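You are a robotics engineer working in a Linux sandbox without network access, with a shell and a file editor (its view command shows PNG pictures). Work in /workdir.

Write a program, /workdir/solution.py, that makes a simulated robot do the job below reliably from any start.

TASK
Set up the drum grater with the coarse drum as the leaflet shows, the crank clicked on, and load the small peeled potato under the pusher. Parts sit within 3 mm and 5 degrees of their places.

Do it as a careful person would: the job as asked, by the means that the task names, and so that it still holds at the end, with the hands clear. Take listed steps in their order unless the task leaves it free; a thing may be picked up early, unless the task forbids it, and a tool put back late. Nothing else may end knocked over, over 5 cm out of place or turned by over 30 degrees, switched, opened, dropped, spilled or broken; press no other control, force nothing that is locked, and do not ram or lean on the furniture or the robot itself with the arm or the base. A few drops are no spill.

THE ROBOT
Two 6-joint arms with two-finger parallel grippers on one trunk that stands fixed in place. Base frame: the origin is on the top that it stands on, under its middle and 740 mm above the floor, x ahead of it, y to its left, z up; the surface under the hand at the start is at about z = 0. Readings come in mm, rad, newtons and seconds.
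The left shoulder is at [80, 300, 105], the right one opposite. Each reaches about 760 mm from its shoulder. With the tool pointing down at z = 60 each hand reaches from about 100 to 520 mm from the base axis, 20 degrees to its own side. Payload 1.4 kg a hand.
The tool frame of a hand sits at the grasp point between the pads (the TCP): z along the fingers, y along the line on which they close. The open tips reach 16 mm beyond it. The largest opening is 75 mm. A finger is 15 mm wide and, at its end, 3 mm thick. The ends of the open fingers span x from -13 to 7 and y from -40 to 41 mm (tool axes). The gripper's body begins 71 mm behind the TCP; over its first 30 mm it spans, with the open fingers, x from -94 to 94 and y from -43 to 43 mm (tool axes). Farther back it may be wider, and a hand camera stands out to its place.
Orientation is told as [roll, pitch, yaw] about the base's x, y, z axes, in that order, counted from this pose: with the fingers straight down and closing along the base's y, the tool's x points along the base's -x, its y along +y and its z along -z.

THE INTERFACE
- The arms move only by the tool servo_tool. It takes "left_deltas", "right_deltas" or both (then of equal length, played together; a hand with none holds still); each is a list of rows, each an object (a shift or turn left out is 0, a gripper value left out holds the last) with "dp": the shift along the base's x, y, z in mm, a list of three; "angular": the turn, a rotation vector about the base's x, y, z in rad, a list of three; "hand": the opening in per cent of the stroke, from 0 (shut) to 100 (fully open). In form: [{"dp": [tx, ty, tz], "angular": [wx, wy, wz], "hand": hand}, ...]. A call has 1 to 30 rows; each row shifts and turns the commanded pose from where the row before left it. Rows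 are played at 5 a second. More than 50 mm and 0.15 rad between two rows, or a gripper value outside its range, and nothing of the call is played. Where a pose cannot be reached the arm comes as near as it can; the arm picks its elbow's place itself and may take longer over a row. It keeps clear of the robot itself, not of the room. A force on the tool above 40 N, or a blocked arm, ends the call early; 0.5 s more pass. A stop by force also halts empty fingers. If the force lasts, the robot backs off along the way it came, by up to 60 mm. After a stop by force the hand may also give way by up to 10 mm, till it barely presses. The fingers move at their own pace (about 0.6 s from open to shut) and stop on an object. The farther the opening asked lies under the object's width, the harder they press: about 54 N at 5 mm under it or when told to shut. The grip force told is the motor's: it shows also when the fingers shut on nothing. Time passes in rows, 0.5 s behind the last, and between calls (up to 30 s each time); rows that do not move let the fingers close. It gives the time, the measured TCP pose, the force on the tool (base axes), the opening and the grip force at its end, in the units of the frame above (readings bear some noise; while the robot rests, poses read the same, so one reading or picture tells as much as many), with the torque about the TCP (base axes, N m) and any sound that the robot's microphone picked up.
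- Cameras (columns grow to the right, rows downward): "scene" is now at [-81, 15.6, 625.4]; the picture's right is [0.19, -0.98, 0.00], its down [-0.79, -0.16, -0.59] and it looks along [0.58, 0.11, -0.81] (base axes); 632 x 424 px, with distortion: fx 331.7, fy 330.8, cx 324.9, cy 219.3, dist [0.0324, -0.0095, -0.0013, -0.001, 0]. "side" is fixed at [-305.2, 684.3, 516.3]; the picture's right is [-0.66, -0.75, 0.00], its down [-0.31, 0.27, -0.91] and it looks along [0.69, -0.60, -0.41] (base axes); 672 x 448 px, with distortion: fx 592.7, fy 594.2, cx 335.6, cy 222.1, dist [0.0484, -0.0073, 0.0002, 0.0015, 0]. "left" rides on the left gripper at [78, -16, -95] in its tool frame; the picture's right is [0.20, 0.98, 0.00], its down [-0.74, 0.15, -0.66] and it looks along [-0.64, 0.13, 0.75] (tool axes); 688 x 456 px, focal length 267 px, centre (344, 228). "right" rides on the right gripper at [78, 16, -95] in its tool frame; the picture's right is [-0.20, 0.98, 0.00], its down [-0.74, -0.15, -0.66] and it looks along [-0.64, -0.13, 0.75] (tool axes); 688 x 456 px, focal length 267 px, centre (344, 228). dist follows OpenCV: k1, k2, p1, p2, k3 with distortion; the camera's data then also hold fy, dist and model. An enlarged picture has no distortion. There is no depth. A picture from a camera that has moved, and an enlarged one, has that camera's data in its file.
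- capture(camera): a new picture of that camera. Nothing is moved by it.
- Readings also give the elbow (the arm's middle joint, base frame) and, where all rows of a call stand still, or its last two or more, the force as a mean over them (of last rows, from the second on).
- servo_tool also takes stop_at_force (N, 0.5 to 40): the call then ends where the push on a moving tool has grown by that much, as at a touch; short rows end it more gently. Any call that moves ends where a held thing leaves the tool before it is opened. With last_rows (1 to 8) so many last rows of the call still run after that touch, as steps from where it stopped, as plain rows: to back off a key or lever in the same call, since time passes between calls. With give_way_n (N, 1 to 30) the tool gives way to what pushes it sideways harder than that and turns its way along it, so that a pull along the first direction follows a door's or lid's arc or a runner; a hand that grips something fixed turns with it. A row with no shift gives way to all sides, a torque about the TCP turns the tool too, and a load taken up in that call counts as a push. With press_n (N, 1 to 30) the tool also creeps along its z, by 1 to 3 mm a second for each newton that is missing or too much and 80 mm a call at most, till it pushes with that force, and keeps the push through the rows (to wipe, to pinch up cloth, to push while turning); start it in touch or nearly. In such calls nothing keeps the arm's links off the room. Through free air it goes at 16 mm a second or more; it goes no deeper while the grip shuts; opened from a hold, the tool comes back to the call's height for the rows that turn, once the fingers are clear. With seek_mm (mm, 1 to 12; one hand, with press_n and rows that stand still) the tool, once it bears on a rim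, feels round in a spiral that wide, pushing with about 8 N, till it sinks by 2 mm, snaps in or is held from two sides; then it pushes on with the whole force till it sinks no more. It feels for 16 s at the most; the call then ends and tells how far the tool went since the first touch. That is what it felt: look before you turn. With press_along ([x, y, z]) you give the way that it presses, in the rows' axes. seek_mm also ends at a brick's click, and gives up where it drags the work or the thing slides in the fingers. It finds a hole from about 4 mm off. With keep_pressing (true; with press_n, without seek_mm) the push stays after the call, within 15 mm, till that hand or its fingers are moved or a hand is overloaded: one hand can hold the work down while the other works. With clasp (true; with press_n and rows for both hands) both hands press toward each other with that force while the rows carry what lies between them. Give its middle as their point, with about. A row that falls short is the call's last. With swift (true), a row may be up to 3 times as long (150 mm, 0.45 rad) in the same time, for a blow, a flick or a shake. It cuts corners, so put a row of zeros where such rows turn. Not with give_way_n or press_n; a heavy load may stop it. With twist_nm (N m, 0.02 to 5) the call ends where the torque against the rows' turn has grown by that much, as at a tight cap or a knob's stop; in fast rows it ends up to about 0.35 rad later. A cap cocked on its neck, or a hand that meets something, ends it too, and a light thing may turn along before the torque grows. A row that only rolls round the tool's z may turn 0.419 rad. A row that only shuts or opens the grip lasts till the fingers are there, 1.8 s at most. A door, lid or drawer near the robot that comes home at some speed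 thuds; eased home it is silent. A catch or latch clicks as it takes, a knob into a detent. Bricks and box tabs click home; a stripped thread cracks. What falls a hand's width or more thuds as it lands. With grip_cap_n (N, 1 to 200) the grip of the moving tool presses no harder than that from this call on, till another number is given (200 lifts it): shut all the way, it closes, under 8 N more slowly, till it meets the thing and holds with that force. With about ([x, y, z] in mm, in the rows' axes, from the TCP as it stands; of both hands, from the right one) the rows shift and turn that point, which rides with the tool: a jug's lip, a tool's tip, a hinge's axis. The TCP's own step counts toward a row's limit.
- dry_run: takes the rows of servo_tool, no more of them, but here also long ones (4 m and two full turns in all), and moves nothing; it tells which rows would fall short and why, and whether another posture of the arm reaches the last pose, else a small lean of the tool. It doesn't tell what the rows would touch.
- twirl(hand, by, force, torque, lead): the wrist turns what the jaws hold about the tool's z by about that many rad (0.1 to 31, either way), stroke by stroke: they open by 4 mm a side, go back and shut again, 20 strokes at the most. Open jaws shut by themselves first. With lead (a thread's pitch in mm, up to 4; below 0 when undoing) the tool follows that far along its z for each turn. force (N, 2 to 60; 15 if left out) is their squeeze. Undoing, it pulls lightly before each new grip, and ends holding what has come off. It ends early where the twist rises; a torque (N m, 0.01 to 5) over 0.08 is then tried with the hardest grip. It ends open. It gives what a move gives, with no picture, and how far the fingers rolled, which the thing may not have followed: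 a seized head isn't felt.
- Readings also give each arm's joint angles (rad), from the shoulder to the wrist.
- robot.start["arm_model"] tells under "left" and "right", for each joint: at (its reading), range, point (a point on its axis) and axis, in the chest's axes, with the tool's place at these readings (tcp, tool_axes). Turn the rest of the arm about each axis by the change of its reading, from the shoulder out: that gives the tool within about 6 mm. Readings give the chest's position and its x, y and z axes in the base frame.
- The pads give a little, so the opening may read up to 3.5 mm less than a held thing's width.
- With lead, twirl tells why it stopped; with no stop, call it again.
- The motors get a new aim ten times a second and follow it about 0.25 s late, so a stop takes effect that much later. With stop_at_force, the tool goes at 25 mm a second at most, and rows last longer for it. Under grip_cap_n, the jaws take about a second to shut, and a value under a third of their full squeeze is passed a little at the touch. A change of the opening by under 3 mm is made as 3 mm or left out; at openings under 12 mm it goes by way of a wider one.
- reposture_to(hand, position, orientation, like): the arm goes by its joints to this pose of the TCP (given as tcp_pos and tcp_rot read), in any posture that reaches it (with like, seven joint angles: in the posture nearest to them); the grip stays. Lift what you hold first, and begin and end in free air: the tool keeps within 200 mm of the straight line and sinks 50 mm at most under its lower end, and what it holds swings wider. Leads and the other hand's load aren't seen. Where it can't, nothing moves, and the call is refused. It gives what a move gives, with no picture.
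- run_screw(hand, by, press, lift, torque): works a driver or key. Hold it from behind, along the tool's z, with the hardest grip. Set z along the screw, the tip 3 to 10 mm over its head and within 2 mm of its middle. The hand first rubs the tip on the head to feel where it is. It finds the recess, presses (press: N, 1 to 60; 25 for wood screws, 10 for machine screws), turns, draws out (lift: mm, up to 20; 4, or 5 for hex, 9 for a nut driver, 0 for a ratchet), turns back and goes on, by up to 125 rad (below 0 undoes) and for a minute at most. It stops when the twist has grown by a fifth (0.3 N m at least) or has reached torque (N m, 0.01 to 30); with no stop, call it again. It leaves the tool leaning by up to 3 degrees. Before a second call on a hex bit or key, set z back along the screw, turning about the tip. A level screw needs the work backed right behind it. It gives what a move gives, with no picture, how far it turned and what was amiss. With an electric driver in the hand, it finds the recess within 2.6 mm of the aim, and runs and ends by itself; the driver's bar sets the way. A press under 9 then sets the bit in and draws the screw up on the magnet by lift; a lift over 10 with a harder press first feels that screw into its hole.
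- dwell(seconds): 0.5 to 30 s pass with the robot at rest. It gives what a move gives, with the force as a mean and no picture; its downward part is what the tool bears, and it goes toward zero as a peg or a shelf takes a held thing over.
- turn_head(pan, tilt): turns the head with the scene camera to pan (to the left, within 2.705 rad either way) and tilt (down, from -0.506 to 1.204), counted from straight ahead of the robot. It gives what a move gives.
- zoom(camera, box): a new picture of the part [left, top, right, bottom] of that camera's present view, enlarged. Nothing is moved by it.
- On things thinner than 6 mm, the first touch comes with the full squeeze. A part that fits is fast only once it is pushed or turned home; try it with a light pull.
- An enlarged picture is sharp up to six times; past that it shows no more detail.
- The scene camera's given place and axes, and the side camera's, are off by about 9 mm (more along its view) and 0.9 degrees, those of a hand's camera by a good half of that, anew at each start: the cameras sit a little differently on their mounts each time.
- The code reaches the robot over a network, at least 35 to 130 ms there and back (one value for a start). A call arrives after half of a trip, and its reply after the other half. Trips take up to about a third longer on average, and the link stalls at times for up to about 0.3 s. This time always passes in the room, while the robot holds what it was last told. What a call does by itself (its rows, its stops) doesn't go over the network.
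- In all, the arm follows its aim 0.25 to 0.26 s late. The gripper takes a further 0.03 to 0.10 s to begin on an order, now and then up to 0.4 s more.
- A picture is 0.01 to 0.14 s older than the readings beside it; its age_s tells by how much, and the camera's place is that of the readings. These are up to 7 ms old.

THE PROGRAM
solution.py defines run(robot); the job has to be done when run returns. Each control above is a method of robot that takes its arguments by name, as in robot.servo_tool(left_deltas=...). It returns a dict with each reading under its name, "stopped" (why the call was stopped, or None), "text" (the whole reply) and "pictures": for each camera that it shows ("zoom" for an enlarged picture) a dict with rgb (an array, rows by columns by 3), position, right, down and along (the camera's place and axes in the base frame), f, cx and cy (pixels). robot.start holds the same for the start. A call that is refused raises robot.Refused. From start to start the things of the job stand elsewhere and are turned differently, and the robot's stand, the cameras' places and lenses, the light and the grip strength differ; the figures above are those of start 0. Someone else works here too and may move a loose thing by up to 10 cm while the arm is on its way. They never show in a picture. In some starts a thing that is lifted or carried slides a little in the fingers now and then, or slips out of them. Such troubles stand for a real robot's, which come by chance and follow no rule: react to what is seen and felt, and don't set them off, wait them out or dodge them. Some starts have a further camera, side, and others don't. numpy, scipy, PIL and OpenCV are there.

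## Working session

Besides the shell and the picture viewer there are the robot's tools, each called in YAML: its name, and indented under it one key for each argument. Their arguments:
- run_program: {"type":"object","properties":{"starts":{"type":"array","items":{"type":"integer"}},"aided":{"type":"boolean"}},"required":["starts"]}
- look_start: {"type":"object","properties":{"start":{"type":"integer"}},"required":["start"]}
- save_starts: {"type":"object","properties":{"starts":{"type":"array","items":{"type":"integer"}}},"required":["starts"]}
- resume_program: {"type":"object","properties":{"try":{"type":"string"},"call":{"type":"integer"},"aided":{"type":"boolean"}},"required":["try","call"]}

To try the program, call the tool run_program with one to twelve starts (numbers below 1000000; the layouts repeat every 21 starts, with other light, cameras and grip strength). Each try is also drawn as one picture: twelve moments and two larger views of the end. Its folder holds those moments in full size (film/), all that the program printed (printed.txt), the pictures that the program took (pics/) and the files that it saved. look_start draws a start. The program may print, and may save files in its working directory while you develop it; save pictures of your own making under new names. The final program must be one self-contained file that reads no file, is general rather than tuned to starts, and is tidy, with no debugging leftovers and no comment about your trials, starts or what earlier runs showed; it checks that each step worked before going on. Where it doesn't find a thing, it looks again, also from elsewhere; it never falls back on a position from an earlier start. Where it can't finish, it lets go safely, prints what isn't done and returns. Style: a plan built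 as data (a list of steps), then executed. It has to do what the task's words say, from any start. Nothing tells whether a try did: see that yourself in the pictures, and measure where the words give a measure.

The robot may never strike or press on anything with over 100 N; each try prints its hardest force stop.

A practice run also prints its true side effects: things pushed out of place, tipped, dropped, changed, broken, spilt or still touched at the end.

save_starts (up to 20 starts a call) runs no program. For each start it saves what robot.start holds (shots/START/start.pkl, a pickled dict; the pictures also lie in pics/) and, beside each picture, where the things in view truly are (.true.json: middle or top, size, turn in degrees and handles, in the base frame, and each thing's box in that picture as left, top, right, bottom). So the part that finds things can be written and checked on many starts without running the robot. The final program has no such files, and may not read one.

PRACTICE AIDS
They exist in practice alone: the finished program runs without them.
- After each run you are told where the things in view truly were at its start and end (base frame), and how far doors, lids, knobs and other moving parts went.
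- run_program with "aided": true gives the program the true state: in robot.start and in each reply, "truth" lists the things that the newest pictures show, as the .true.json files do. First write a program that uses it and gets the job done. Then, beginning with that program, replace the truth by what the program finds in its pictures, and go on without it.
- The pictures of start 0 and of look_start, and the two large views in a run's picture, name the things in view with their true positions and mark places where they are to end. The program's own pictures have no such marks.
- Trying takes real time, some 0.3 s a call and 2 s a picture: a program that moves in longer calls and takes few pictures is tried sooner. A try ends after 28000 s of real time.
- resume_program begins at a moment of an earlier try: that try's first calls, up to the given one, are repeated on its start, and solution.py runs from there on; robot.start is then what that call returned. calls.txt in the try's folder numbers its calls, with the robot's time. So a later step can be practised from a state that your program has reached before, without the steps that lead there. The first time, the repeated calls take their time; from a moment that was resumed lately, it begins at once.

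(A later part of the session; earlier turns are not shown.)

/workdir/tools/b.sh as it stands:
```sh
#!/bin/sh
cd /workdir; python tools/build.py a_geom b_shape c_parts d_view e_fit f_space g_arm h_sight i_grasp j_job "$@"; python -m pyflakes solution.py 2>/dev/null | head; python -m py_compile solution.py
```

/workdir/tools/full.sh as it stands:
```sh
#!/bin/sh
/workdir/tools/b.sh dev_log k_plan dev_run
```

```bash
cd /workdir; sed -n 290,540p src/j_job.py; cat src/dev_log.py src/dev_run.py
```

```text
                self.take_stock()
        raise Trouble('no grip on the %s leads to its place' % name)

    def free_hands(self, keep=None):
        """Sets down whatever is held, but for the part of this name."""
        for arm in self.arms.values():
            if arm.held and arm.held.name != keep:
                self.set_aside(arm)
                self.take_stock()

    def insert(self, arm, backer=None):
        """Brings the held part before its seat, lines it up by eye and feels it in; against a backer, till it clicks."""
        thing = arm.held
        seat, parent = SEATS[thing.name], self.sight[SEATS[thing.name].on]
        ends, extra, back = goals(thing.name, parent.T)
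        cost = prospects(arm, thing.name, [self.as_held(arm)], ends, back, self.obstacles(arm), 0.3)[:, 0] + extra
        if not np.isfinite(cost.min()):
            raise Trouble('the %s lies askew in the fingers' % thing.name)
        end = inv(parent.T) @ ends[cost.argmin()]

        def hand_at(distance):
            return parent.T @ shifted(end, (seat.short - distance) * seat.way) @ inv(thing.local)

        def lead():
            return apply(thing.local, seat.lead)

        def limit(distance):
            return seat.push if (distance < over + 7 if backer else over - 1 < distance < entry - 5) else seat.nudge

        arm.tried.append(hand_at(seat.short))
        self.travel(arm, arm.solve(hand_at(seat.clear + STAND_OFF)))
        self.exits[arm] = [arm.hand.T]
        if not backer and seat.play < 2:
            self.watch(arm, hand_at(seat.short))
        self.check_hold(arm, parent)
        across, over = np.eye(3)[seat.way == 0], 18 if backer else 0 if seat.short else 5
        entry, clicks = seat.touch - seat.short + over, self.body.clicks
        for peck in PECKS[:None if seat.play < 1 else 2]:
            aside, way = parent.T[:3, :3] @ (peck @ across), parent.T[:3, :3] @ seat.way
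            for distance in (5, 5, 5) if any(peck) else (10, 5, 5, 5):
                self.body.settle(arm, shifted(hand_at(seat.touch + distance), aside), lead(), way)
                self.see([thing, parent], arm)
                T = shifted(hand_at(seat.touch + distance), aside)
                off = np.linalg.norm(np.cross(apply(T, lead()) - apply(arm.hand.T, lead()), way))
                LOG.append('off %.1f %.1f' % (off, gap(T, arm.hand.T)[1] / DEG))  # DEV
                if distance < 10 and off < 1.0 and gap(T, arm.hand.T)[1] < 1.5 * DEG:
                    break
            left = self.body.advance(arm, shifted(hand_at(seat.short - over), aside), way, lead(), limit,
                                     lambda d: 1.0 if d > entry - 4 else 0.3, backer) - over
            LOG.append('left %.1f' % left)  # DEV
            self.body.relax(*filter(None, (arm, backer)))
            if self.body.clicks > clicks if backer else left < max(4, 0.3 * (seat.touch - seat.short)):
                return
            self.body.line(arm, shifted(arm.hand.T, (left + seat.short - seat.touch - 8) * way), 4)
            self.check_hold(arm, parent)
        raise Trouble('the %s does not go in' % thing.name)

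    def approach(self, thing, ways, poses, travel, sides=SIDE):
        """The best arm and way of those given to take hold of a seated part; the part is turned to suit it."""
        costs = {side: prospects(self.arms[side], thing.name, ways(side), poses, travel,
                                 self.obstacles(self.arms[side], thing)) for side in sides}
        side = min(sides, key=lambda s: costs[s].min())
        if not np.isfinite(costs[side].min()):
            raise Trouble('no hand gets at the %s' % thing.name)
        start, k = np.unravel_index(costs[side].argmin(), costs[side].shape)
        thing.attach(thing.parent, poses[start])
        return self.arms[side], ways(side)[k]

    def bear_on(self, thing, sides=SIDE):
        """Brings the fingertips of a hand just before the place where a part is pushed home; gives the arm."""
        way = thing.parent.T[:3, :3] @ SEATS[thing.name].way
        arm, grip = self.approach(thing, functools.partial(pushes, thing.name), variants(thing.name, thing.T),
                                  max(0, miss(thing)[0]) * way, sides)
        self.reach(arm, thing, grip._replace(local=shifted(grip.local, -6 * way @ thing.T[:3, :3])))
        self.exits[arm].insert(0, arm.hand.T)
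        return arm

    def push(self, arm, thing, force, backer=None):
        """Pushes a part along its way with the fingertips till it goes no farther."""
        way, short = thing.parent.T[:3, :3] @ SEATS[thing.name].way, max(0, miss(thing)[0])
        lead = apply(inv(arm.hand.T), apply(thing.T, self.grips[arm].point) - 6 * way)
        spare = 4 + 0.35 * force
        left = self.body.advance(arm, shifted(arm.hand.T, (6 + short + spare) * way), way, lead,
                                 lambda d: force, lambda d: 0.7, backer)
        thing.local = shifted(thing.local, np.clip(short + spare - left, 0, short) * SEATS[thing.name].way)
        reseat(thing, 0.7, 2.5)

    def brace_drum(self):
        """Bears on the drum's rim, so that the drum stays in while the crank is pushed on; gives the arm."""
        backer = self.bear_on(self.sight['drum'], ['left'])
        self.push(backer, self.sight['drum'], 2)
        return backer

    # The steps

    def base_way(self, base):
        """Poses through which the base can slide and turn to stand well for the work."""
        others = [t for t in self.sight.things + self.sight.plates + [TRUNK] if base not in t.lineage()]
        here, yaw = base.T[:3, 3], yaw_of(base.T)
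        rim = base.shape.solids[0].corners[:24] * (1, 1, 0)
        rim = np.concatenate([np.linspace(rim, np.roll(rim, 1, 0), 7).reshape(-1, 3)[::2] + h * Z for h in (5, 30)])

        def room(poses):
            points = apply(np.array(poses), rim).reshape(-1, 3)
            return np.min([t.shape.height_over(apply(inv(t.T), points)) for t in others], 0).reshape(len(poses), -1).min(1)

        def leg(a, b, yaw_a, yaw_b):
            count = int(max(np.linalg.norm(b - a) / 9, abs(yaw_b - yaw_a) / (9 * DEG))) + 1
            return [pose(a + t * (b - a), rot((yaw_a + t * (yaw_b - yaw_a)) * Z)) for t in np.arange(1, count + 1) / count]

        grid = here + np.array([at(x, y) for x in range(-120, 121, 8) for y in range(-104, 105, 8)])
        free = room([pose(spot, rot(BASE_YAW * Z)) for spot in grid])
        cost = (np.abs(grid[:, 0] - np.clip(grid[:, 0], *BASE_REACH)) + 3 * np.maximum(0, 22 - free)
                + 0.15 * np.linalg.norm(grid - here, axis=1) + np.where(free > 6, 0, 1e3))
        there, swing = grid[cost.argmin()], wrap(BASE_YAW - yaw)
        if abs(swing) < 12 * DEG and np.linalg.norm(there - here) < 28:
            return []
        best, least = None, room([base.T])[0] - 1
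        for pivot in grid[np.argsort(np.linalg.norm(grid - here, axis=1) + np.linalg.norm(grid - there, axis=1))][:400:3]:
            for end in (yaw + swing, yaw + swing - math.copysign(2 * math.pi, swing))[:1 + (abs(swing) > 2.4)]:
                turning = leg(pivot, pivot, yaw, end)
                way = leg(here, pivot, yaw, yaw) + turning + leg(pivot, there, end, end)
                worth = min(room(turning).min(), 16) - 0.12 * len(way)
                if (best is None or worth > best[0]) and room(way).min() > min(least, 5):
                    best = worth, way
        if best is None:
            raise Trouble('there is no room to turn the base')
        return best[1]

    def set_base(self, name):
        """Slides the base round by its post, most of its weight taken off."""
        base = self.sight[name]
        for _ in range(5):
            way, choices = self.base_way(base), []
            if not way:
                return
            for side, arm in self.arms.items():
                ways = [g for g in grips('base', side) if g.local[2, 2] < -0.75]
                cost = prospects(arm, 'base', ways, np.array([base.T] + way), at(), self.obstacles(arm, base))
                for grip, along in zip(ways, cost.T):
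                    count = int(np.cumprod(np.isfinite(along)).sum())
                    choices.append((count - 0.5 * along[:count].max(initial=0), count, side, grip))
            _, count, side, grip = max(choices, key=lambda choice: choice[0])
            if count < 2:
                raise Trouble('no hand can take the base by its post')
            arm = self.arms[side]
            self.reach(arm, base, grip, 2.5)
            self.close_on(arm, base, grip, 200)
            held = inv(base.T) @ arm.hand.T
            lift = wrench_at(arm.hand.T, apply(base.T, at(35)), 7 * Z)
            try:
                self.body.drag(arm, [T @ held for T in way[:count - 1] + way[count - 2:count - 1]],
                               lift * (1, 1, 1, 0, 0, 0), [0, 1, 5], np.array([12, 12, 1200]))
            finally:
                T = arm.hand.T @ inv(held)
                base.local = pose(T[:3, 3] * (1, 1, 0), rot(yaw_of(T) * Z))
                loosen(base, level_slack(4, 4))
            self.let_go(arm)
            self.see([base], arm)
            self.park(arm)
        raise Trouble('the base does not come round')

    def fit(self, name):
        """Puts a part on its seat."""
        arm = self.fetch(name)
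        thing, seat = arm.held, SEATS[name]
        self.insert(arm)
        self.let_go(arm, self.sight[seat.on])
        if seat.way[2]:
            thing.local = shifted(thing.local, miss(thing)[0] * seat.way)
        if name != 'potato':
            reseat(thing, 0.5, 2.5)
            self.see([thing, thing.parent], arm)

    def push_home(self, name):
        thing = self.sight[name]
        arm = self.bear_on(thing)
        self.push(arm, thing, SEATS[name].push)
        self.body.relax(arm)
        self.leave(arm)
        self.see([thing, thing.parent], arm)

    def slide_on_crank(self, name):
        """Pushes the crank on by its knob, against the other hand."""
        arm = self.fetch(name)
        crank = arm.held
        self.insert(arm, self.brace_drum())
        self.is_clicked = True
        self.let_go(arm, self.sight['housing'])
        self.sight.forget(crank)

    def click_crank(self, name):
        """Pushes the crank's hub with the fingertips, against the other hand, till it clicks or will go no farther."""
        backer, crank, clicks = self.brace_drum(), self.sight[name], self.body.clicks
        arm = self.bear_on(crank, ['right'])
        self.push(arm, crank, SEATS[name].push + 4, backer)
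        self.body.relax(arm, backer)
        self.leave(arm)
        self.see([crank, crank.parent], arm)
        self.is_clicked = self.body.clicks > clicks or miss(crank)[0] < 1.2

    def hang_crank(self, name):
        """Takes the knob lightly and brings it right under the shaft."""
        crank = self.sight[name]

        def home():
            return crank.parent.T @ shifted(SEATS[name].local, -miss(crank)[0] * SEATS[name].way)

        def ways(side):
            return [grip for grip in grips(name, side) if grip.point is KNOB and abs(grip.local[1, 1]) > 0.45]

        arm, grip = self.approach(crank, ways, crank.T[None], apply(home(), KNOB) - apply(crank.T, KNOB))
        self.reach(arm, crank, grip)
        self.close_on(arm, crank, grip, 6)
        for _ in range(3):
            self.see([crank, crank.parent], arm)
            LOG.append('knob off %.1f' % miss(crank)[1])  # DEV
            if miss(crank)[1] < 1.2:
                break
            self.body.settle(arm, shifted(arm.hand.T, apply(home(), KNOB) - apply(crank.T, KNOB)))
            crank.attach(crank.parent, home())
            loosen(crank, slack(0, (3, 0, 0)))
        self.let_go(arm)
        self.see([crank, crank.parent], arm)

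    # What has been reached

    def base_stands(self, name):
        base = self.sight.get(name)
        return bool(base) and (any(thing.parent is base for thing in self.sight.things) or not self.base_way(base))

    def is_on(self, name):
        thing = self.sight.get(name)
        return bool(thing) and on_seat(thing)

    def is_home(self, name):
        return self.is_on(name) and miss(self.sight[name])[0] < (4 if name == 'pusher' else 2)

    def is_in_line(self, name):
        return self.is_on(name) and miss(self.sight[name])[1] < (2.8 if name == 'crank' else 2.3)

    def has_clicked(self, name):
        return self.is_clicked
import time, traceback, pickle
class Talk:
    def __init__(s,robot): s.r=robot; s.start=robot.start; s.Refused=robot.Refused; s.n=0; s.truth={t['name']:t for t in robot.start.get('truth',[])}; s.t=0
    def __getattr__(s,name):
        def f(**k):
            r=getattr(s.r,name)(**k); s.n+=1; s.t=r.get('time_s',s.t)
            odd=[l for l in r['text'].split('\n') if l and not l.startswith(('time_s','left_','right_','chest','head pan','truth')) and 'joints allow' not in l]
            if odd and name not in('capture','zoom'): LOG.append('<<%d %s>>'%(s.n,' | '.join(odd)[:300]))
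            for t in r.get('truth',[]): s.truth[t['name']]=t
            return r
        return f
FILE=open('log.txt','w'); T0=time.time(); TALK=[None]; DEPTH=[0]; COUNT=[0]; LAST=[None]
def flush():
    if LOG: FILE.write('  '*DEPTH[0]+'. '+' '.join(map(str,LOG))+'\n'); LOG.clear(); FILE.flush()
def say(*a):
    flush(); FILE.write('  '*DEPTH[0]+'[%d %.0fs %.0fr] '%(TALK[0].n,TALK[0].t,time.time()-T0)+' '.join(map(str,a))+'\n'); FILE.flush()
def brief(x):
    if isinstance(x,Arm): return x.side
    if isinstance(x,Frame): return x.name
    if isinstance(x,Grip): return 'grip(%s w%d back%d)'%(np.round(x.point),x.width,x.back)
    if isinstance(x,(str,int,float)): return str(x)
    return ''
def traced(cls,name):
    f=getattr(cls,name)
    def g(self,*a,**k):
        say(name,*map(brief,a)); DEPTH[0]+=1
        try: return f(self,*a,**k)
        except Trouble as e:
            if not hasattr(e,'told'): say('TROUBLE',e)
            e.told=1; raise
        except Exception as e:
            if not hasattr(e,'told'): say('CRASH',traceback.format_exc())
            e.told=1; raise
        finally: flush(); DEPTH[0]-=1
    setattr(cls,name,g)
for n in 'take_stock pick put_down set_aside withdraw hand_over insert bear_on push set_base fit push_home let_go slide_on_crank click_crank hang_crank'.split():
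    if hasattr(Job,n): traced(Job,n)
def draw(view,things,scenery,tag):
    im=np.clip(view.rgb,0,255).astype(np.uint8)[...,::-1].copy()
    for t,ok in things:
        for p in Trace(view,t,scenery,260).pixels: cv2.circle(im,tuple(np.rint(p*16).astype(int).tolist()),10,(255,0,255) if ok else (0,255,255),-1,cv2.LINE_AA,4)
    cv2.imwrite('v%03d_%s.jpg'%(COUNT[0],tag),im,[cv2.IMWRITE_JPEG_QUALITY,88])
_match=match
def match(slacks,scenery,views,things,around):
    frames=list(slacks[0])
    allf=list(dict.fromkeys([g for f in [*frames,*scenery] for g in f.lineage()])); ix=allf.index
    def sh(f):
        if f.shape is None: return None
        if isinstance(f.shape,Balls): return ('balls',f.shape.centres,f.shape.radii)
        if f.name.endswith('hand'): return ('hand',f.name.split()[0],round(2*np.abs(f.shape.solids[5].corners[:,1]).min()))
        return ('shape',[k for k,v in SHAPES.items() if v is f.shape][0])
    pickle.dump(dict(frames=[(f.name,f.local,f.slack,ix(f.parent) if f.parent else None,sh(f)) for f in allf],free=[{ix(f):S for f,S in c.items()} for c in slacks],scenery=list(map(ix,scenery)),
        things=list(map(ix,things)),around=list(map(ix,around)),truth=dict(TALK[0].truth),
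        views=[(ix(v.camera),v.f,v.middle+0.5,v.white,cv2.imencode('.jpg',v.rgb,[cv2.IMWRITE_JPEG_QUALITY,97,cv2.IMWRITE_JPEG_SAMPLING_FACTOR,cv2.IMWRITE_JPEG_SAMPLING_FACTOR_444])[1]) for v in views]),open('look%03d.pkl'%COUNT[0],'wb'))
    r=_match(slacks,scenery,views,things,around); LAST[0]=r[0]; return r
def dump(self):
    pickle.dump(dict(call=TALK[0].n,things=[(t.name,t.T,t.parent and t.parent.name) for t in self.things],arms={a.side:(a.q,a.opening,a.camera.T,a.offset) for a in self.arms},head=self.head.T,head_slack=self.head.slack,cradles={k:v.T for k,v in self.cradles.items()}),open('state%03d.pkl'%COUNT[0],'wb'))
_look=Sight.look
def look(self,things,cameras,around=(),wide=False):
    COUNT[0]+=1; before={f:f.T for f in [*things,*cameras]}
    views=[]; cu=self.close_up
    def close_up(c,t):
        v=cu(c,t)
        if v: views.append(v)
        return v
    self.close_up=close_up
    err=None
    try: fit=_look(self,things,cameras,around,wide)
    except Trouble as e: err=e; fit=LAST[0]
    finally: del self.close_up
    out=[]
    for v in views:
        draw(v,[(t,(v,t) in fit.pairs) for t in [*things,*around]],self.scenery(),v.camera.name)
        out.append(v.camera.name[0]+':'+','.join('%s%d'%(t.name[:3],100*s) for (w,t),s in fit.support.items() if w is v))
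    c=cameras[-1]
    moved=['%s %.1f/%.1f'%(t.name[:3],np.linalg.norm(apply(inv(before[c])@before[t],t.shape.centre)-apply(inv(c.T)@t.T,t.shape.centre)),gap(inv(before[c])@before[t],inv(c.T)@t.T)[1]/DEG) for t in things[:2]]
    say('look',COUNT[0],*out,'|',*moved)
    dump(self)
    if err: raise err
    return fit
Sight.look=look
_survey=Sight.survey
def survey(self):
    r=_survey(self); COUNT[0]+=1; draw(self.view,[(t,1) for t in self.things],self.scenery(),'survey'); dump(self)
    say('survey',COUNT[0],'missing',r,*['%s%s'%(t.name[:3],('<%.1f %.1f>'%miss(t)) if on_seat(t) else str(np.round(t.centre).astype(int).tolist()).replace(' ','')) for t in self.things if t.name not in FLAT[:2]])
    return r
Sight.survey=survey
def restore(job,path):
    st=pickle.load(open(path,'rb')); S=job.sight
    S.view=S.panorama(); S.head.local=st['head']; S.head.slack=st.get('head_slack',slack(1.5,0.15))
    S.things=[Frame(n,T,SHAPES[n]) for n,T,p in st['things']]
    for t,(n,T,p) in zip(S.things,st['things']):
        if p: t.attach(S[p],T)
        loosen(t,level_slack(1,0.5) if n in FLAT else slack(1,1))
    for n,T in st.get('cradles',{}).items(): S.cradles[n]=Frame('cradle',T,CRADLES[n])
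    job.__dict__.update(st.get('job',{}))
_run=run
def run(robot):
    TALK[0]=robot=Talk(robot)
    try: _run(robot)
    except Exception:
        say(traceback.format_exc()); print(traceback.format_exc()[-600:])
    import resource; say('end','MB',resource.getrusage(0).ru_maxrss//1024,'cpu',round(time.process_time()))
```

```bash
cd /workdir; tools/full.sh; tail -2 runs/023_start0/log.txt | cut -c1-200; for s in 1 2 6 8; do tail -1 runs/026_start$s/log.txt | cut -c1-200; done; free -m
```

```text
  [1104 1318s 1369r] survey 128 missing [] fin[407,217,42] hou<-0.7 0.6 1.0> bow<0.0 0.7 0.9> dru<0.4 0.4 0.4> pus<0.1 0.2 2.4> pot<0.0 0.7 20.2> pin<1.3 2.9 4.4> bas[295,34,52] cra<-0.9 0.2 2.2>
[1104 1318s 1369r] end
[734 866s 1423r] end MB 608 cpu 386
[1251 1559s 2009r] end MB 643 cpu 367
[1646 1727s 2850r] end MB 689 cpu 557
[880 1062s 1811r] end MB 705 cpu 505
               total        used        free      shared  buff/cache   available
Mem:            3984         317        3721          13         139        3667
Swap:              0           0           0
```

run_program:
  starts: [1,2,4,8]

```text
start 1: the program ran to its end; ended at 1243 s after 1005 calls; force stops 0; side effects: none; picture: runs/028_start1/film.png
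truly, at the start (base frame, mm): drum grater base middle [211.0, -136.0, 52.0], turned -21.0 degrees; small steel bowl middle [356.0, 196.0, 35.0], turned -90.0 degrees; grater housing middle [375.0, -325.0, 88.0], turned -78.0 degrees; locking pin middle [231.0, -310.0, 31.0], turned -88.0 degrees; coarse grating drum middle [253.0, 66.0, 41.0], turned 90.0 degrees; small peeled potato middle [173.0, 69.0, 23.0], turned -172.0 degrees; potato pusher middle [354.0, -474.0, 47.0], turned -118.0 degrees; grater crank middle [244.0, -433.0, 21.0], turned -2.0 degrees; orange napkin middle [274.0, 369.0, 17.0], its own corners [[375.0, 437.0, 1.0], [328.0, 362.0, 1.0], [208.0, 280.0, 1.0], [163.0, 383.0, 1.0]], 28% lying open; drum grater leaflet middle [549.0, 140.0, 133.0], turned -89.0 degrees; drum board middle [308.0, 124.0, 12.0], turned -90.0 degrees; fine grating drum middle [358.0, 66.0, 41.0], turned 90.0 degrees; housing board middle [300.0, -376.0, 13.0], turned -92.0 degrees
truly, at the end (base frame, mm): drum grater base middle [242.0, -126.0, 52.0], turned -92.0 degrees; small steel bowl middle [242.0, -88.0, 38.0], turned -104.0 degrees; grater housing middle [240.0, -170.0, 158.0], turned -90.0 degrees; locking pin middle [235.0, -170.0, 91.0], turned -90.0 degrees; coarse grating drum middle [241.0, -174.0, 141.0], turned -179.0 degrees; small peeled potato middle [239.0, -171.0, 190.0], turned -38.0 degrees; potato pusher middle [239.0, -170.0, 251.0], turned -90.0 degrees; grater crank middle [239.0, -239.0, 116.0], turned -170.0 degrees; orange napkin middle [274.0, 369.0, 17.0], its own corners [[375.0, 437.0, 1.0], [328.0, 362.0, 1.0], [208.0, 280.0, 1.0], [163.0, 383.0, 1.0]], 28% lying open; housing board middle [300.0, -376.0, 13.0], turned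 -92.0 degrees
Trouble: a move ended early: right hand out of reach, approached as far as the arm can: row 5 (row 5: the arm would meet the robot's body; short by 12.0 mm and 0.035 rad).
Not done: hang the crank straight down.

start 2: the program ran to its end; ended at 1242 s after 921 calls; force stops 0; side effects: none; picture: runs/028_start2/film.png
truly, at the start (base frame, mm): drum grater base middle [216.0, 25.0, 52.0], turned 21.0 degrees; small steel bowl middle [306.0, 346.0, 35.0], turned -90.0 degrees; grater housing middle [341.0, -181.0, 88.0], turned -57.0 degrees; locking pin middle [187.0, -165.0, 31.0], turned -87.0 degrees; coarse grating drum middle [203.0, 216.0, 41.0], turned 90.0 degrees; small peeled potato middle [196.0, 344.0, 31.0], turned -70.0 degrees; potato pusher middle [341.0, -385.0, 42.0], turned 131.0 degrees; grater crank middle [204.0, -288.0, 21.0], turned 0.0 degrees; drum grater leaflet middle [521.0, 268.0, 133.0], turned -91.0 degrees; fine grating drum middle [308.0, 216.0, 41.0], turned 90.0 degrees; sev press leaflet middle [507.0, -173.0, 133.0], turned -90.0 degrees; drum board middle [258.0, 274.0, 12.0], turned -90.0 degrees; housing board middle [258.0, -230.0, 13.0], turned -90.0 degrees; orange napkin middle [224.0, 519.0, 17.0], its own corners [[325.0, 587.0, 1.0], [278.0, 512.0, 1.0], [158.0, 430.0, 1.0], [113.0, 533.0, 1.0]], 28% lying open
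truly, at the end (base frame, mm): drum grater base middle [245.0, 23.0, 52.0], turned -90.0 degrees; small steel bowl middle [246.0, 59.0, 38.0], turned -116.0 degrees; grater housing middle [246.0, -21.0, 158.0], turned -89.0 degrees; locking pin middle [241.0, -22.0, 91.0], turned 91.0 degrees; coarse grating drum middle [246.0, -25.0, 141.0], turned -179.0 degrees; small peeled potato middle [246.0, -23.0, 189.0], turned -163.0 degrees; potato pusher middle [244.0, -21.0, 247.0], turned -89.0 degrees; grater crank middle [247.0, -90.0, 115.0], turned -13.0 degrees; orange napkin middle [224.0, 519.0, 17.0], its own corners [[325.0, 585.0, 1.0], [275.0, 512.0, 1.0], [158.0, 430.0, 1.0], [113.0, 533.0, 1.0]], 28% lying open; drum board middle [258.0, 274.0, 12.0], turned -90.0 degrees
truly, parts that move: window handle turns from 0 (shut) to 90 (open) degrees: 0 at the start, 0 to 0 on the way, 0 at the end
Trouble: a move ended early: right hand out of reach, approached as far as the arm can: row 5 (row 5: the arm would meet the robot's body; short by 5.0 mm and 0.0 rad).

start 4: the program ran to its end; ended at 1329 s after 1091 calls; force stops 0; side effects: none; picture: runs/028_start4/film.png
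truly, at the start (base frame, mm): drum grater base middle [367.0, 35.0, 52.0], turned -25.0 degrees; small steel bowl middle [389.0, 344.0, 35.0], turned -89.0 degrees; grater housing middle [418.0, -161.0, 88.0], turned 37.0 degrees; locking pin middle [286.0, -154.0, 31.0], turned -85.0 degrees; coarse grating drum middle [288.0, 213.0, 41.0], turned 91.0 degrees; small peeled potato middle [279.0, 340.0, 31.0], turned -69.0 degrees; potato pusher middle [414.0, -313.0, 47.0], turned 120.0 degrees; grater crank middle [306.0, -276.0, 21.0], turned 1.0 degrees; fine grating drum middle [393.0, 214.0, 41.0], turned 91.0 degrees; drum board middle [342.0, 271.0, 12.0], turned -89.0 degrees; housing board middle [359.0, -216.0, 13.0], turned -89.0 degrees; drum grater leaflet middle [613.0, 292.0, 133.0], turned -90.0 degrees; sev press leaflet middle [607.0, -173.0, 133.0], turned -90.0 degrees; orange napkin middle [324.0, 519.0, 17.0], its own corners [[425.0, 587.0, 1.0], [378.0, 512.0, 1.0], [258.0, 431.0, 1.0], [213.0, 533.0, 1.0]], 28% lying open
truly, at the end (base frame, mm): drum grater base middle [338.0, 31.0, 52.0], turned -90.0 degrees; small steel bowl middle [339.0, 67.0, 38.0], turned -48.0 degrees; grater housing middle [338.0, -13.0, 158.0], turned -89.0 degrees; locking pin middle [333.0, -14.0, 91.0], turned -90.0 degrees; coarse grating drum middle [338.0, -17.0, 141.0], turned -177.0 degrees; small peeled potato middle [339.0, -10.0, 187.0], turned 180.0 degrees; potato pusher middle [414.0, -313.0, 47.0], turned 120.0 degrees; grater crank middle [341.0, -82.0, 116.0], turned -11.0 degrees; orange napkin middle [324.0, 519.0, 17.0], its own corners [[425.0, 587.0, 1.0], [378.0, 512.0, 1.0], [258.0, 431.0, 1.0], [213.0, 533.0, 1.0]], 28% lying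 open
Trouble: the potato is not to be seen.
Trouble: the potato is not to be seen.
Trouble: the potato is not to be seen.
Trouble: the potato is not to be seen.
Trouble: the potato is not to be seen.
Not done: load the potato.
Not done: set the pusher in the hopper.
Not done: ease the pusher down on the potato.

start 8: the program ran to its end; ended at 1253 s after 1016 calls; force stops 0; side effects: none; picture: runs/028_start8/film.png
truly, at the start (base frame, mm): drum grater base middle [250.0, -138.0, 52.0], turned -86.0 degrees; small steel bowl middle [359.0, 184.0, 34.0], turned -91.0 degrees; grater housing middle [408.0, -125.0, 41.0], turned 121.0 degrees; locking pin middle [231.0, -318.0, 31.0], turned -88.0 degrees; coarse grating drum middle [253.0, 57.0, 41.0], turned 46.0 degrees; small peeled potato middle [171.0, 210.0, 20.0], turned 20.0 degrees; potato pusher middle [397.0, -537.0, 42.0], turned 14.0 degrees; grater crank middle [244.0, -441.0, 21.0], turned -2.0 degrees; sev press leaflet middle [557.0, -323.0, 133.0], turned -90.0 degrees; orange napkin middle [274.0, 369.0, 17.0], its own corners [[375.0, 436.0, 1.0], [328.0, 362.0, 1.0], [208.0, 280.0, 1.0], [163.0, 383.0, 1.0]], 28% lying open; housing board middle [300.0, -385.0, 13.0], turned -92.0 degrees; drum grater leaflet middle [557.0, 176.0, 133.0], turned -86.0 degrees; drum board middle [310.0, 114.0, 12.0], turned -91.0 degrees; fine grating drum middle [358.0, 55.0, 41.0], turned 46.0 degrees
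truly, at the end (base frame, mm): drum grater base middle [250.0, -138.0, 52.0], turned -86.0 degrees; small steel bowl middle [249.0, -103.0, 38.0], turned -113.0 degrees; grater housing middle [254.0, -182.0, 158.0], turned -86.0 degrees; locking pin middle [249.0, -183.0, 91.0], turned -86.0 degrees; coarse grating drum middle [255.0, -186.0, 141.0], turned -176.0 degrees; potato pusher middle [255.0, -181.0, 250.0], turned 94.0 degrees; grater crank middle [260.0, -251.0, 116.0], turned -24.0 degrees; orange napkin middle [274.0, 369.0, 17.0], its own corners [[375.0, 436.0, 1.0], [328.0, 362.0, 1.0], [208.0, 280.0, 1.0], [163.0, 383.0, 1.0]], 28% lying open; housing board middle [300.0, -385.0, 13.0], turned -92.0 degrees
Trouble: the crank is not where it was.
```

```bash
cd /workdir/tools; cat l.sh; grep -n "survey\|TROUBLE\|CRASH\|heard" ../runs/028_start1/log.txt | cut -c1-230
```

```text
#!/bin/sh
# l.sh run start [from] [width] [to] : short log without looks
sed -n "/${3:-take_stock}/,/${5:-NEVER}/p" /workdir/runs/$1_start$2/log.txt | grep -v '^ *[~^]*$\|take_stock$\|^  \. boa\|^ *\. (\|\] look' | sed 's/missing \[\] //; s/ fin\[[^]]*\]//; s/ [0-9]*r\]/]/' | cut -c1-${4:-200}
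2:  [24 14s 88r] survey 1 missing [] bas[211,-136,52] fin[360,67,38] hou[375,-326,88] bow[356,196,34] dru[254,68,38] pus[353,-474,47] pot[173,69,22] cra[244,-433,21] pin[232,-310,30]
16:  [79 116s 204r] survey 8 missing [] bas[242,-126,52] fin[360,67,38] hou[375,-326,88] bow[356,196,34] dru[254,68,38] pus[353,-474,47] pot[173,69,22] cra[244,-433,21] pin[232,-310,30]
39:  [135 183s 298r] survey 17 missing [] bas[242,-126,52] fin[360,67,38] hou[375,-326,88] bow<0.0 1.9> dru[254,68,38] pus[353,-474,47] pot[173,69,22] cra[244,-433,21] pin[232,-310,30]
66:  [223 291s 446r] survey 29 missing [] bas[242,-125,52] fin[360,67,38] hou<-0.2 0.4> bow<0.0 1.8> dru[254,68,38] pus[353,-474,47] pot[173,69,22] cra[244,-433,21] pin[232,-310,30]
104:  [357 491s 716r] survey 45 missing [] bas[242,-126,52] fin[360,67,38] hou<0.1 0.3> bow<0.0 1.8> dru[254,68,38] pus[353,-474,47] pot[173,69,22] cra[244,-433,21] pin<16.6 1.1>
108:    [363 514s 734r] TROUBLE a move ended early: right hand out of reach, approached as far as the arm can: row 5 (row 5: the arm would meet the robot's body; short by 12.0 mm and 0.035 rad)
111:  [378 530s 756r] survey 46 missing [] bas[242,-125,52] fin[360,67,38] hou<0.4 0.2> bow<0.0 1.8> dru[254,68,38] pus[353,-474,47] pot[173,69,22] cra[244,-433,21] pin<16.9 1.5>
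126:  [436 603s 842r] survey 52 missing [] bas[242,-125,52] fin[360,67,38] hou<0.3 0.4> bow<0.0 1.8> dru[254,68,38] pus[353,-474,47] pot[173,69,22] cra[244,-433,21] pin<0.8 3.1>
154:  [536 724s 1046r] survey 63 missing [] bas[242,-126,52] fin[360,67,38] hou<0.5 0.2> bow<0.0 1.9> dru<12.0 1.2> pus[353,-474,47] pot[173,69,22] cra[244,-433,21] pin<0.6 3.1>
167:  [589 788s 1130r] survey 68 missing [] bas[242,-126,52] fin[360,67,38] hou<0.5 0.4> bow<0.0 1.8> dru<0.0 0.9> pus[353,-474,47] pot[173,69,22] cra[244,-433,21] pin<0.6 3.0>
195:    . off 0.5 0.6 39.2/0/0/5 36.6/0/1/4 34.4/0/-0/3 31.1/0/1/4 30.8/1/1/6 28.2/1/0/3 24.8/0/1/3 21.5/0/4/4 20.0/1/5/4 18.8/2/4/6 17.6/3/7/8 17.0/4/8/6 15.6/4/8/8 15.5/5/9/11 15.3/7/11/14 15.1/9/14/13 14.6/11/16/16 13.5/15/17/2
199:  [704 920s 1367r] survey 80 missing [] bas[242,-126,52] fin[360,67,38] hou<0.1 0.1> bow<0.0 1.9> dru<0.1 1.1> pus[353,-474,47] pot[173,69,22] pin<0.8 2.8> cra<-0.7 11.4>
217:  [763 971s 1451r] survey 88 missing [] bas[242,-126,52] fin[360,67,38] hou<-0.3 0.1> bow<0.0 1.8> dru<0.4 1.5> pus[353,-474,47] pot[173,69,22] pin<0.9 2.6> cra<-0.7 2.0>
241:  [835 1054s 1559r] survey 97 missing [] bas[242,-126,52] fin[360,67,38] hou<-0.1 0.2> bow<0.0 1.9> dru<0.5 1.4> pus[353,-474,47] pot<0.0 0.5> pin<0.9 2.6> cra<-0.7 3.2>
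257:  [880 1094s 1626r] survey 104 missing [] bas[242,-126,52] fin[360,67,38] hou<-0.2 0.2> bow<0.0 1.8> dru<0.7 2.1> pus[353,-474,47] pot<0.0 0.5> pin<0.9 2.6> cra<-0.8 3.3>
273:  [921 1132s 1687r] survey 111 missing [] bas[242,-126,52] fin[360,67,38] hou<-0.2 0.2> bow<0.0 1.9> dru<0.8 2.2> pus[353,-474,47] pot<0.0 0.5> pin<0.9 2.7> cra<-0.8 3.4>
297:  [1005 1242s 1834r] survey 120 missing [] bas[242,-126,52] fin[360,67,38] hou<0.1 0.5> bow<0.0 1.8> dru<0.6 1.5> pus<0.9 0.4> pot<0.0 0.5> pin<0.8 2.6> cra<-0.7 3.4>
```

View /workdir/runs/028_start1/film.png

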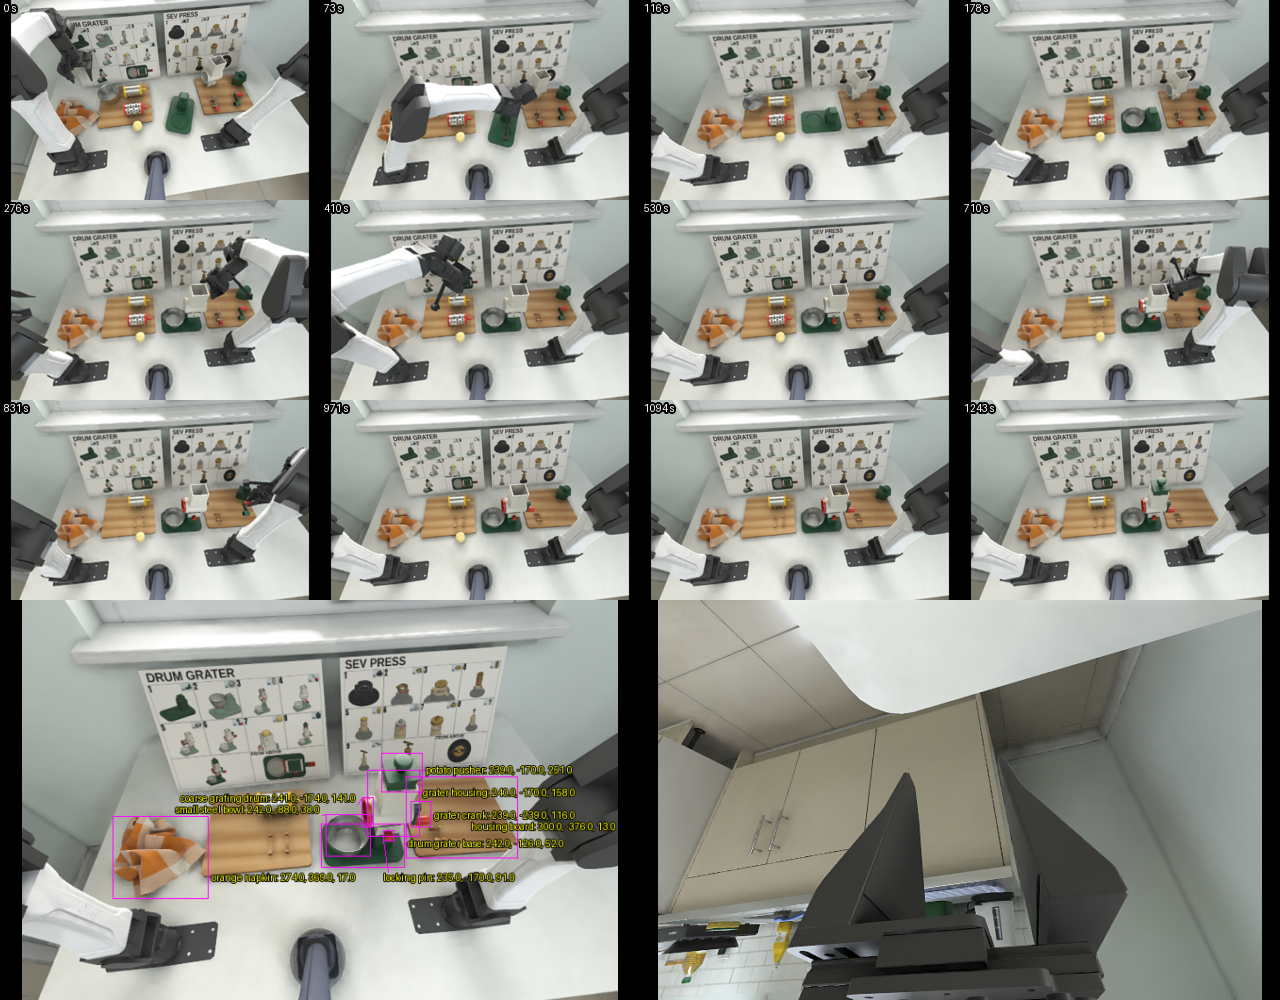

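```bash
cd /workdir/tools; sed -n 195,274p ../runs/028_start1/log.txt | cut -c1-260 | grep -v '^  \. boa'
```

```text
    . off 0.5 0.6 39.2/0/0/5 36.6/0/1/4 34.4/0/-0/3 31.1/0/1/4 30.8/1/1/6 28.2/1/0/3 24.8/0/1/3 21.5/0/4/4 20.0/1/5/4 18.8/2/4/6 17.6/3/7/8 17.0/4/8/6 15.6/4/8/8 15.5/5/9/11 15.3/7/11/14 15.1/9/14/13 14.6/11/16/16 13.5/15/17/20 <<680 heard: snap>> 11.0/15/20/2
  [682 889s 1327r] let_go right housing
[685 894s 1334r] take_stock
  [704 920s 1367r] survey 80 missing [] bas[242,-126,52] fin[360,67,38] hou<0.1 0.1> bow<0.0 1.9> dru<0.1 1.1> pus[353,-474,47] pot[173,69,22] pin<0.8 2.8> cra<-0.7 11.4>
[704 920s 1367r] hang_crank crank
  [709 930s 1376r] look 81 s:hou78,cra70,pin78 r:boa85,bas69,cra63 | cra 2.2/1.6
  . (2.4 F2) (1.2) (0.9) (0.9) (1.0) (0.5)
  [717 936s 1383r] look 82 s:hou78,cra70,pin78 r:boa82,bas67,cra60 | cra 0.9/0.2
  . (0.7) (1.1) (1.1) (0.9) (0.9) (0.6) (0.5)
  [726 943s 1391r] look 83 s:hou78,cra62,pin78 r:boa62,bas69,cra61 | cra 1.1/0.8
  . opening 21.1
  [729 946s 1397r] look 84 s:boa69,hou78,dru64,bow81,cra63,pin77 r:boa70,bas71,cra58 | cra 0.3/0.2 hou 0.3/0.1
  . knob off 11.3 (2.7 F3) (1.8) (1.9) (1.4) (1.4) (1.4) (1.2)
  [738 953s 1412r] look 85 s:hou78,dru75,bow84,cra62,pin81 r:boa74,bas67,cra54 | cra 0.8/7.2 hou 1.0/2.3
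  . knob off 5.0 (5.0 F2) (2.0) (1.1) (1.2) (1.1) (0.6) (0.7)
  [746 958s 1427r] look 86 s:hou76,dru70,bow83,cra61,pin81 r:boa81,bas72,cra51 | cra 0.6/1.6 hou 0.6/0.2
  . knob off 0.9
  [746 958s 1427r] let_go right
  [751 964s 1435r] look 87 s:boa66,hou77,dru64,bow87,cra68,pin82 r:boa91,bas70,cra58 | cra 1.6/2.2 hou 1.4/0.4
[751 964s 1435r] take_stock
  [763 971s 1451r] survey 88 missing [] bas[242,-126,52] fin[360,67,38] hou<-0.3 0.1> bow<0.0 1.8> dru<0.4 1.5> pus[353,-474,47] pot[173,69,22] pin<0.9 2.6> cra<-0.7 2.0>
[763 971s 1451r] fit potato
  . [2.3 2.3 3.1 3.1]
  [763 971s 1451r] pick left potato grip([0. 0. 0.] w42 back49)
    [769 985s 1463r] look 89 s:boa76,pot78 l:boa91,pot57 | pot 1.1/0.1
    . (1.1) (1.9) (0.4)
    [774 989s 1468r] look 90 s:boa77,pot77 l:boa86,pot55 | pot 1.2/0.3
    . (0.9) (2.1 F2) (1.0) (0.5)
    [780 994s 1474r] look 91 s:boa66,pot64 l:pot57 | pot 3.6/0.5
    . (3.6 F1) (1.8) (1.7) (1.6) (1.2) (1.0) (0.8)
    [788 1000s 1481r] look 92 s:boa66,bow61,pot52 l:pot62 | pot 0.4/0.1
    . opening 40.6
    [792 1006s 1489r] look 93 s:boa79,bow88,pot46 l:boa74,pot46 | pot 3.7/0.0
  . seat 2.7
  [792 1006s 1489r] insert left
    [797 1016s 1504r] look 94 s:boa69,hou73,dru56,bow74,cra68,pin79,pot55 l:hou86,pot64 | pot 2.0/0.0 hou 2.1/1.2
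    . (1.6) (0.9) (0.8) (0.7) (0.8) (0.6) (0.6)
    [806 1023s 1519r] look 95 s:boa68,hou77,dru69,bow74,cra69,pin81,pot51 l:hou85,pot48 | pot 1.1/0.0 hou 1.2/0.3
    . off 1.1 0.6 (2.0) (1.0) (0.7) (0.9) (0.8) (0.8) (0.9)
    [814 1029s 1528r] look 96 s:boa67,hou74,bow74,cra68,pin80,pot53 l:hou83,pot48 | pot 0.9/0.0 hou 0.7/0.1
    . off 0.2 0.5 13.4/0/1 11.3/0/1 11.7/1/-0 left -2.2
  [818 1034s 1534r] let_go left housing
[821 1039s 1539r] take_stock
  [835 1054s 1559r] survey 97 missing [] bas[242,-126,52] fin[360,67,38] hou<-0.1 0.2> bow<0.0 1.9> dru<0.5 1.4> pus[353,-474,47] pot<0.0 0.5> pin<0.9 2.6> cra<-0.7 3.2>
[835 1054s 1559r] hang_crank crank
  [840 1063s 1567r] look 98 s:hou75,cra68,pin73 r:boa87,bas62,cra61,pin75 | cra 1.4/1.4
  . (1.4) (1.3) (0.8) (1.0) (0.8) (1.0) (0.8)
  [849 1069s 1575r] look 99 s:hou75,cra70,pin75 r:boa83,bas65,cra62 | cra 0.9/0.2
  . (0.5)
  [852 1072s 1580r] look 100 s:hou75,cra59,pin76 r:boa68,bas63,cra58 | cra 1.2/0.7
  . opening 21.1
  [855 1075s 1586r] look 101 s:boa71,hou75,dru65,bow83,cra63,pin80 r:boa70,bas65,cra56 | cra 0.6/0.4 hou 0.2/0.3
  . knob off 3.4 (3.5 F1) (1.3) (0.6) (1.0) (1.1) (0.7) (0.6)
  [863 1081s 1603r] look 102 s:boa68,hou76,dru73,bow82,cra60,pin80 r:boa70,bas66,cra54 | cra 0.5/3.9 hou 0.3/0.4
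  . knob off 1.1
  [863 1081s 1603r] let_go right
  [868 1087s 1613r] look 103 s:boa68,hou76,dru67,bow82,cra72,pin81 r:boa86,bas63,cra61 | cra 2.0/2.1 hou 1.2/0.4
[868 1087s 1613r] take_stock
  [880 1094s 1626r] survey 104 missing [] bas[242,-126,52] fin[360,67,38] hou<-0.2 0.2> bow<0.0 1.8> dru<0.7 2.1> pus[353,-474,47] pot<0.0 0.5> pin<0.9 2.6> cra<-0.8 3.3>
[880 1094s 1626r] hang_crank crank
  [885 1103s 1635r] look 105 s:hou74,cra71,pin74 r:boa86,bas63,cra62,pin75 | cra 0.7/1.4
  . (1.2) (1.8) (1.3) (0.8) (0.4)
  [892 1108s 1641r] look 106 s:hou75,cra71,pin77 r:boa84,bas66,cra62 | cra 0.8/0.2
  . (1.0) (0.9) (0.4)
  [897 1113s 1646r] look 107 s:hou75,cra61,pin77 r:boa67,bas65,cra57 | cra 0.6/0.9
  . opening 21.1
  [900 1116s 1653r] look 108 s:boa71,hou75,dru67,bow83,cra60,pin80 r:boa72,bas63,cra56 | cra 0.6/0.6 hou 0.3/0.3
  . knob off 3.1 (3.2 F1) (0.7) (0.5)
  [904 1119s 1661r] look 109 s:boa71,hou75,dru72,bow82,cra65,pin81 r:boa72,bas67,cra55 | cra 0.5/3.3 hou 0.2/0.2
  . knob off 0.4
  [904 1119s 1661r] let_go right
  [909 1125s 1672r] look 110 s:boa67,hou76,dru68,bow83,cra72,pin80 r:boa87,bas62,cra62 | cra 2.2/2.8 hou 1.1/0.4
[909 1125s 1672r] take_stock
  [921 1132s 1687r] survey 111 missing [] bas[242,-126,52] fin[360,67,38] hou<-0.2 0.2> bow<0.0 1.9> dru<0.8 2.2> pus[353,-474,47] pot<0.0 0.5> pin<0.9 2.7> cra<-0.8 3.4>
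[921 1132s 1687r] fit pusher
```

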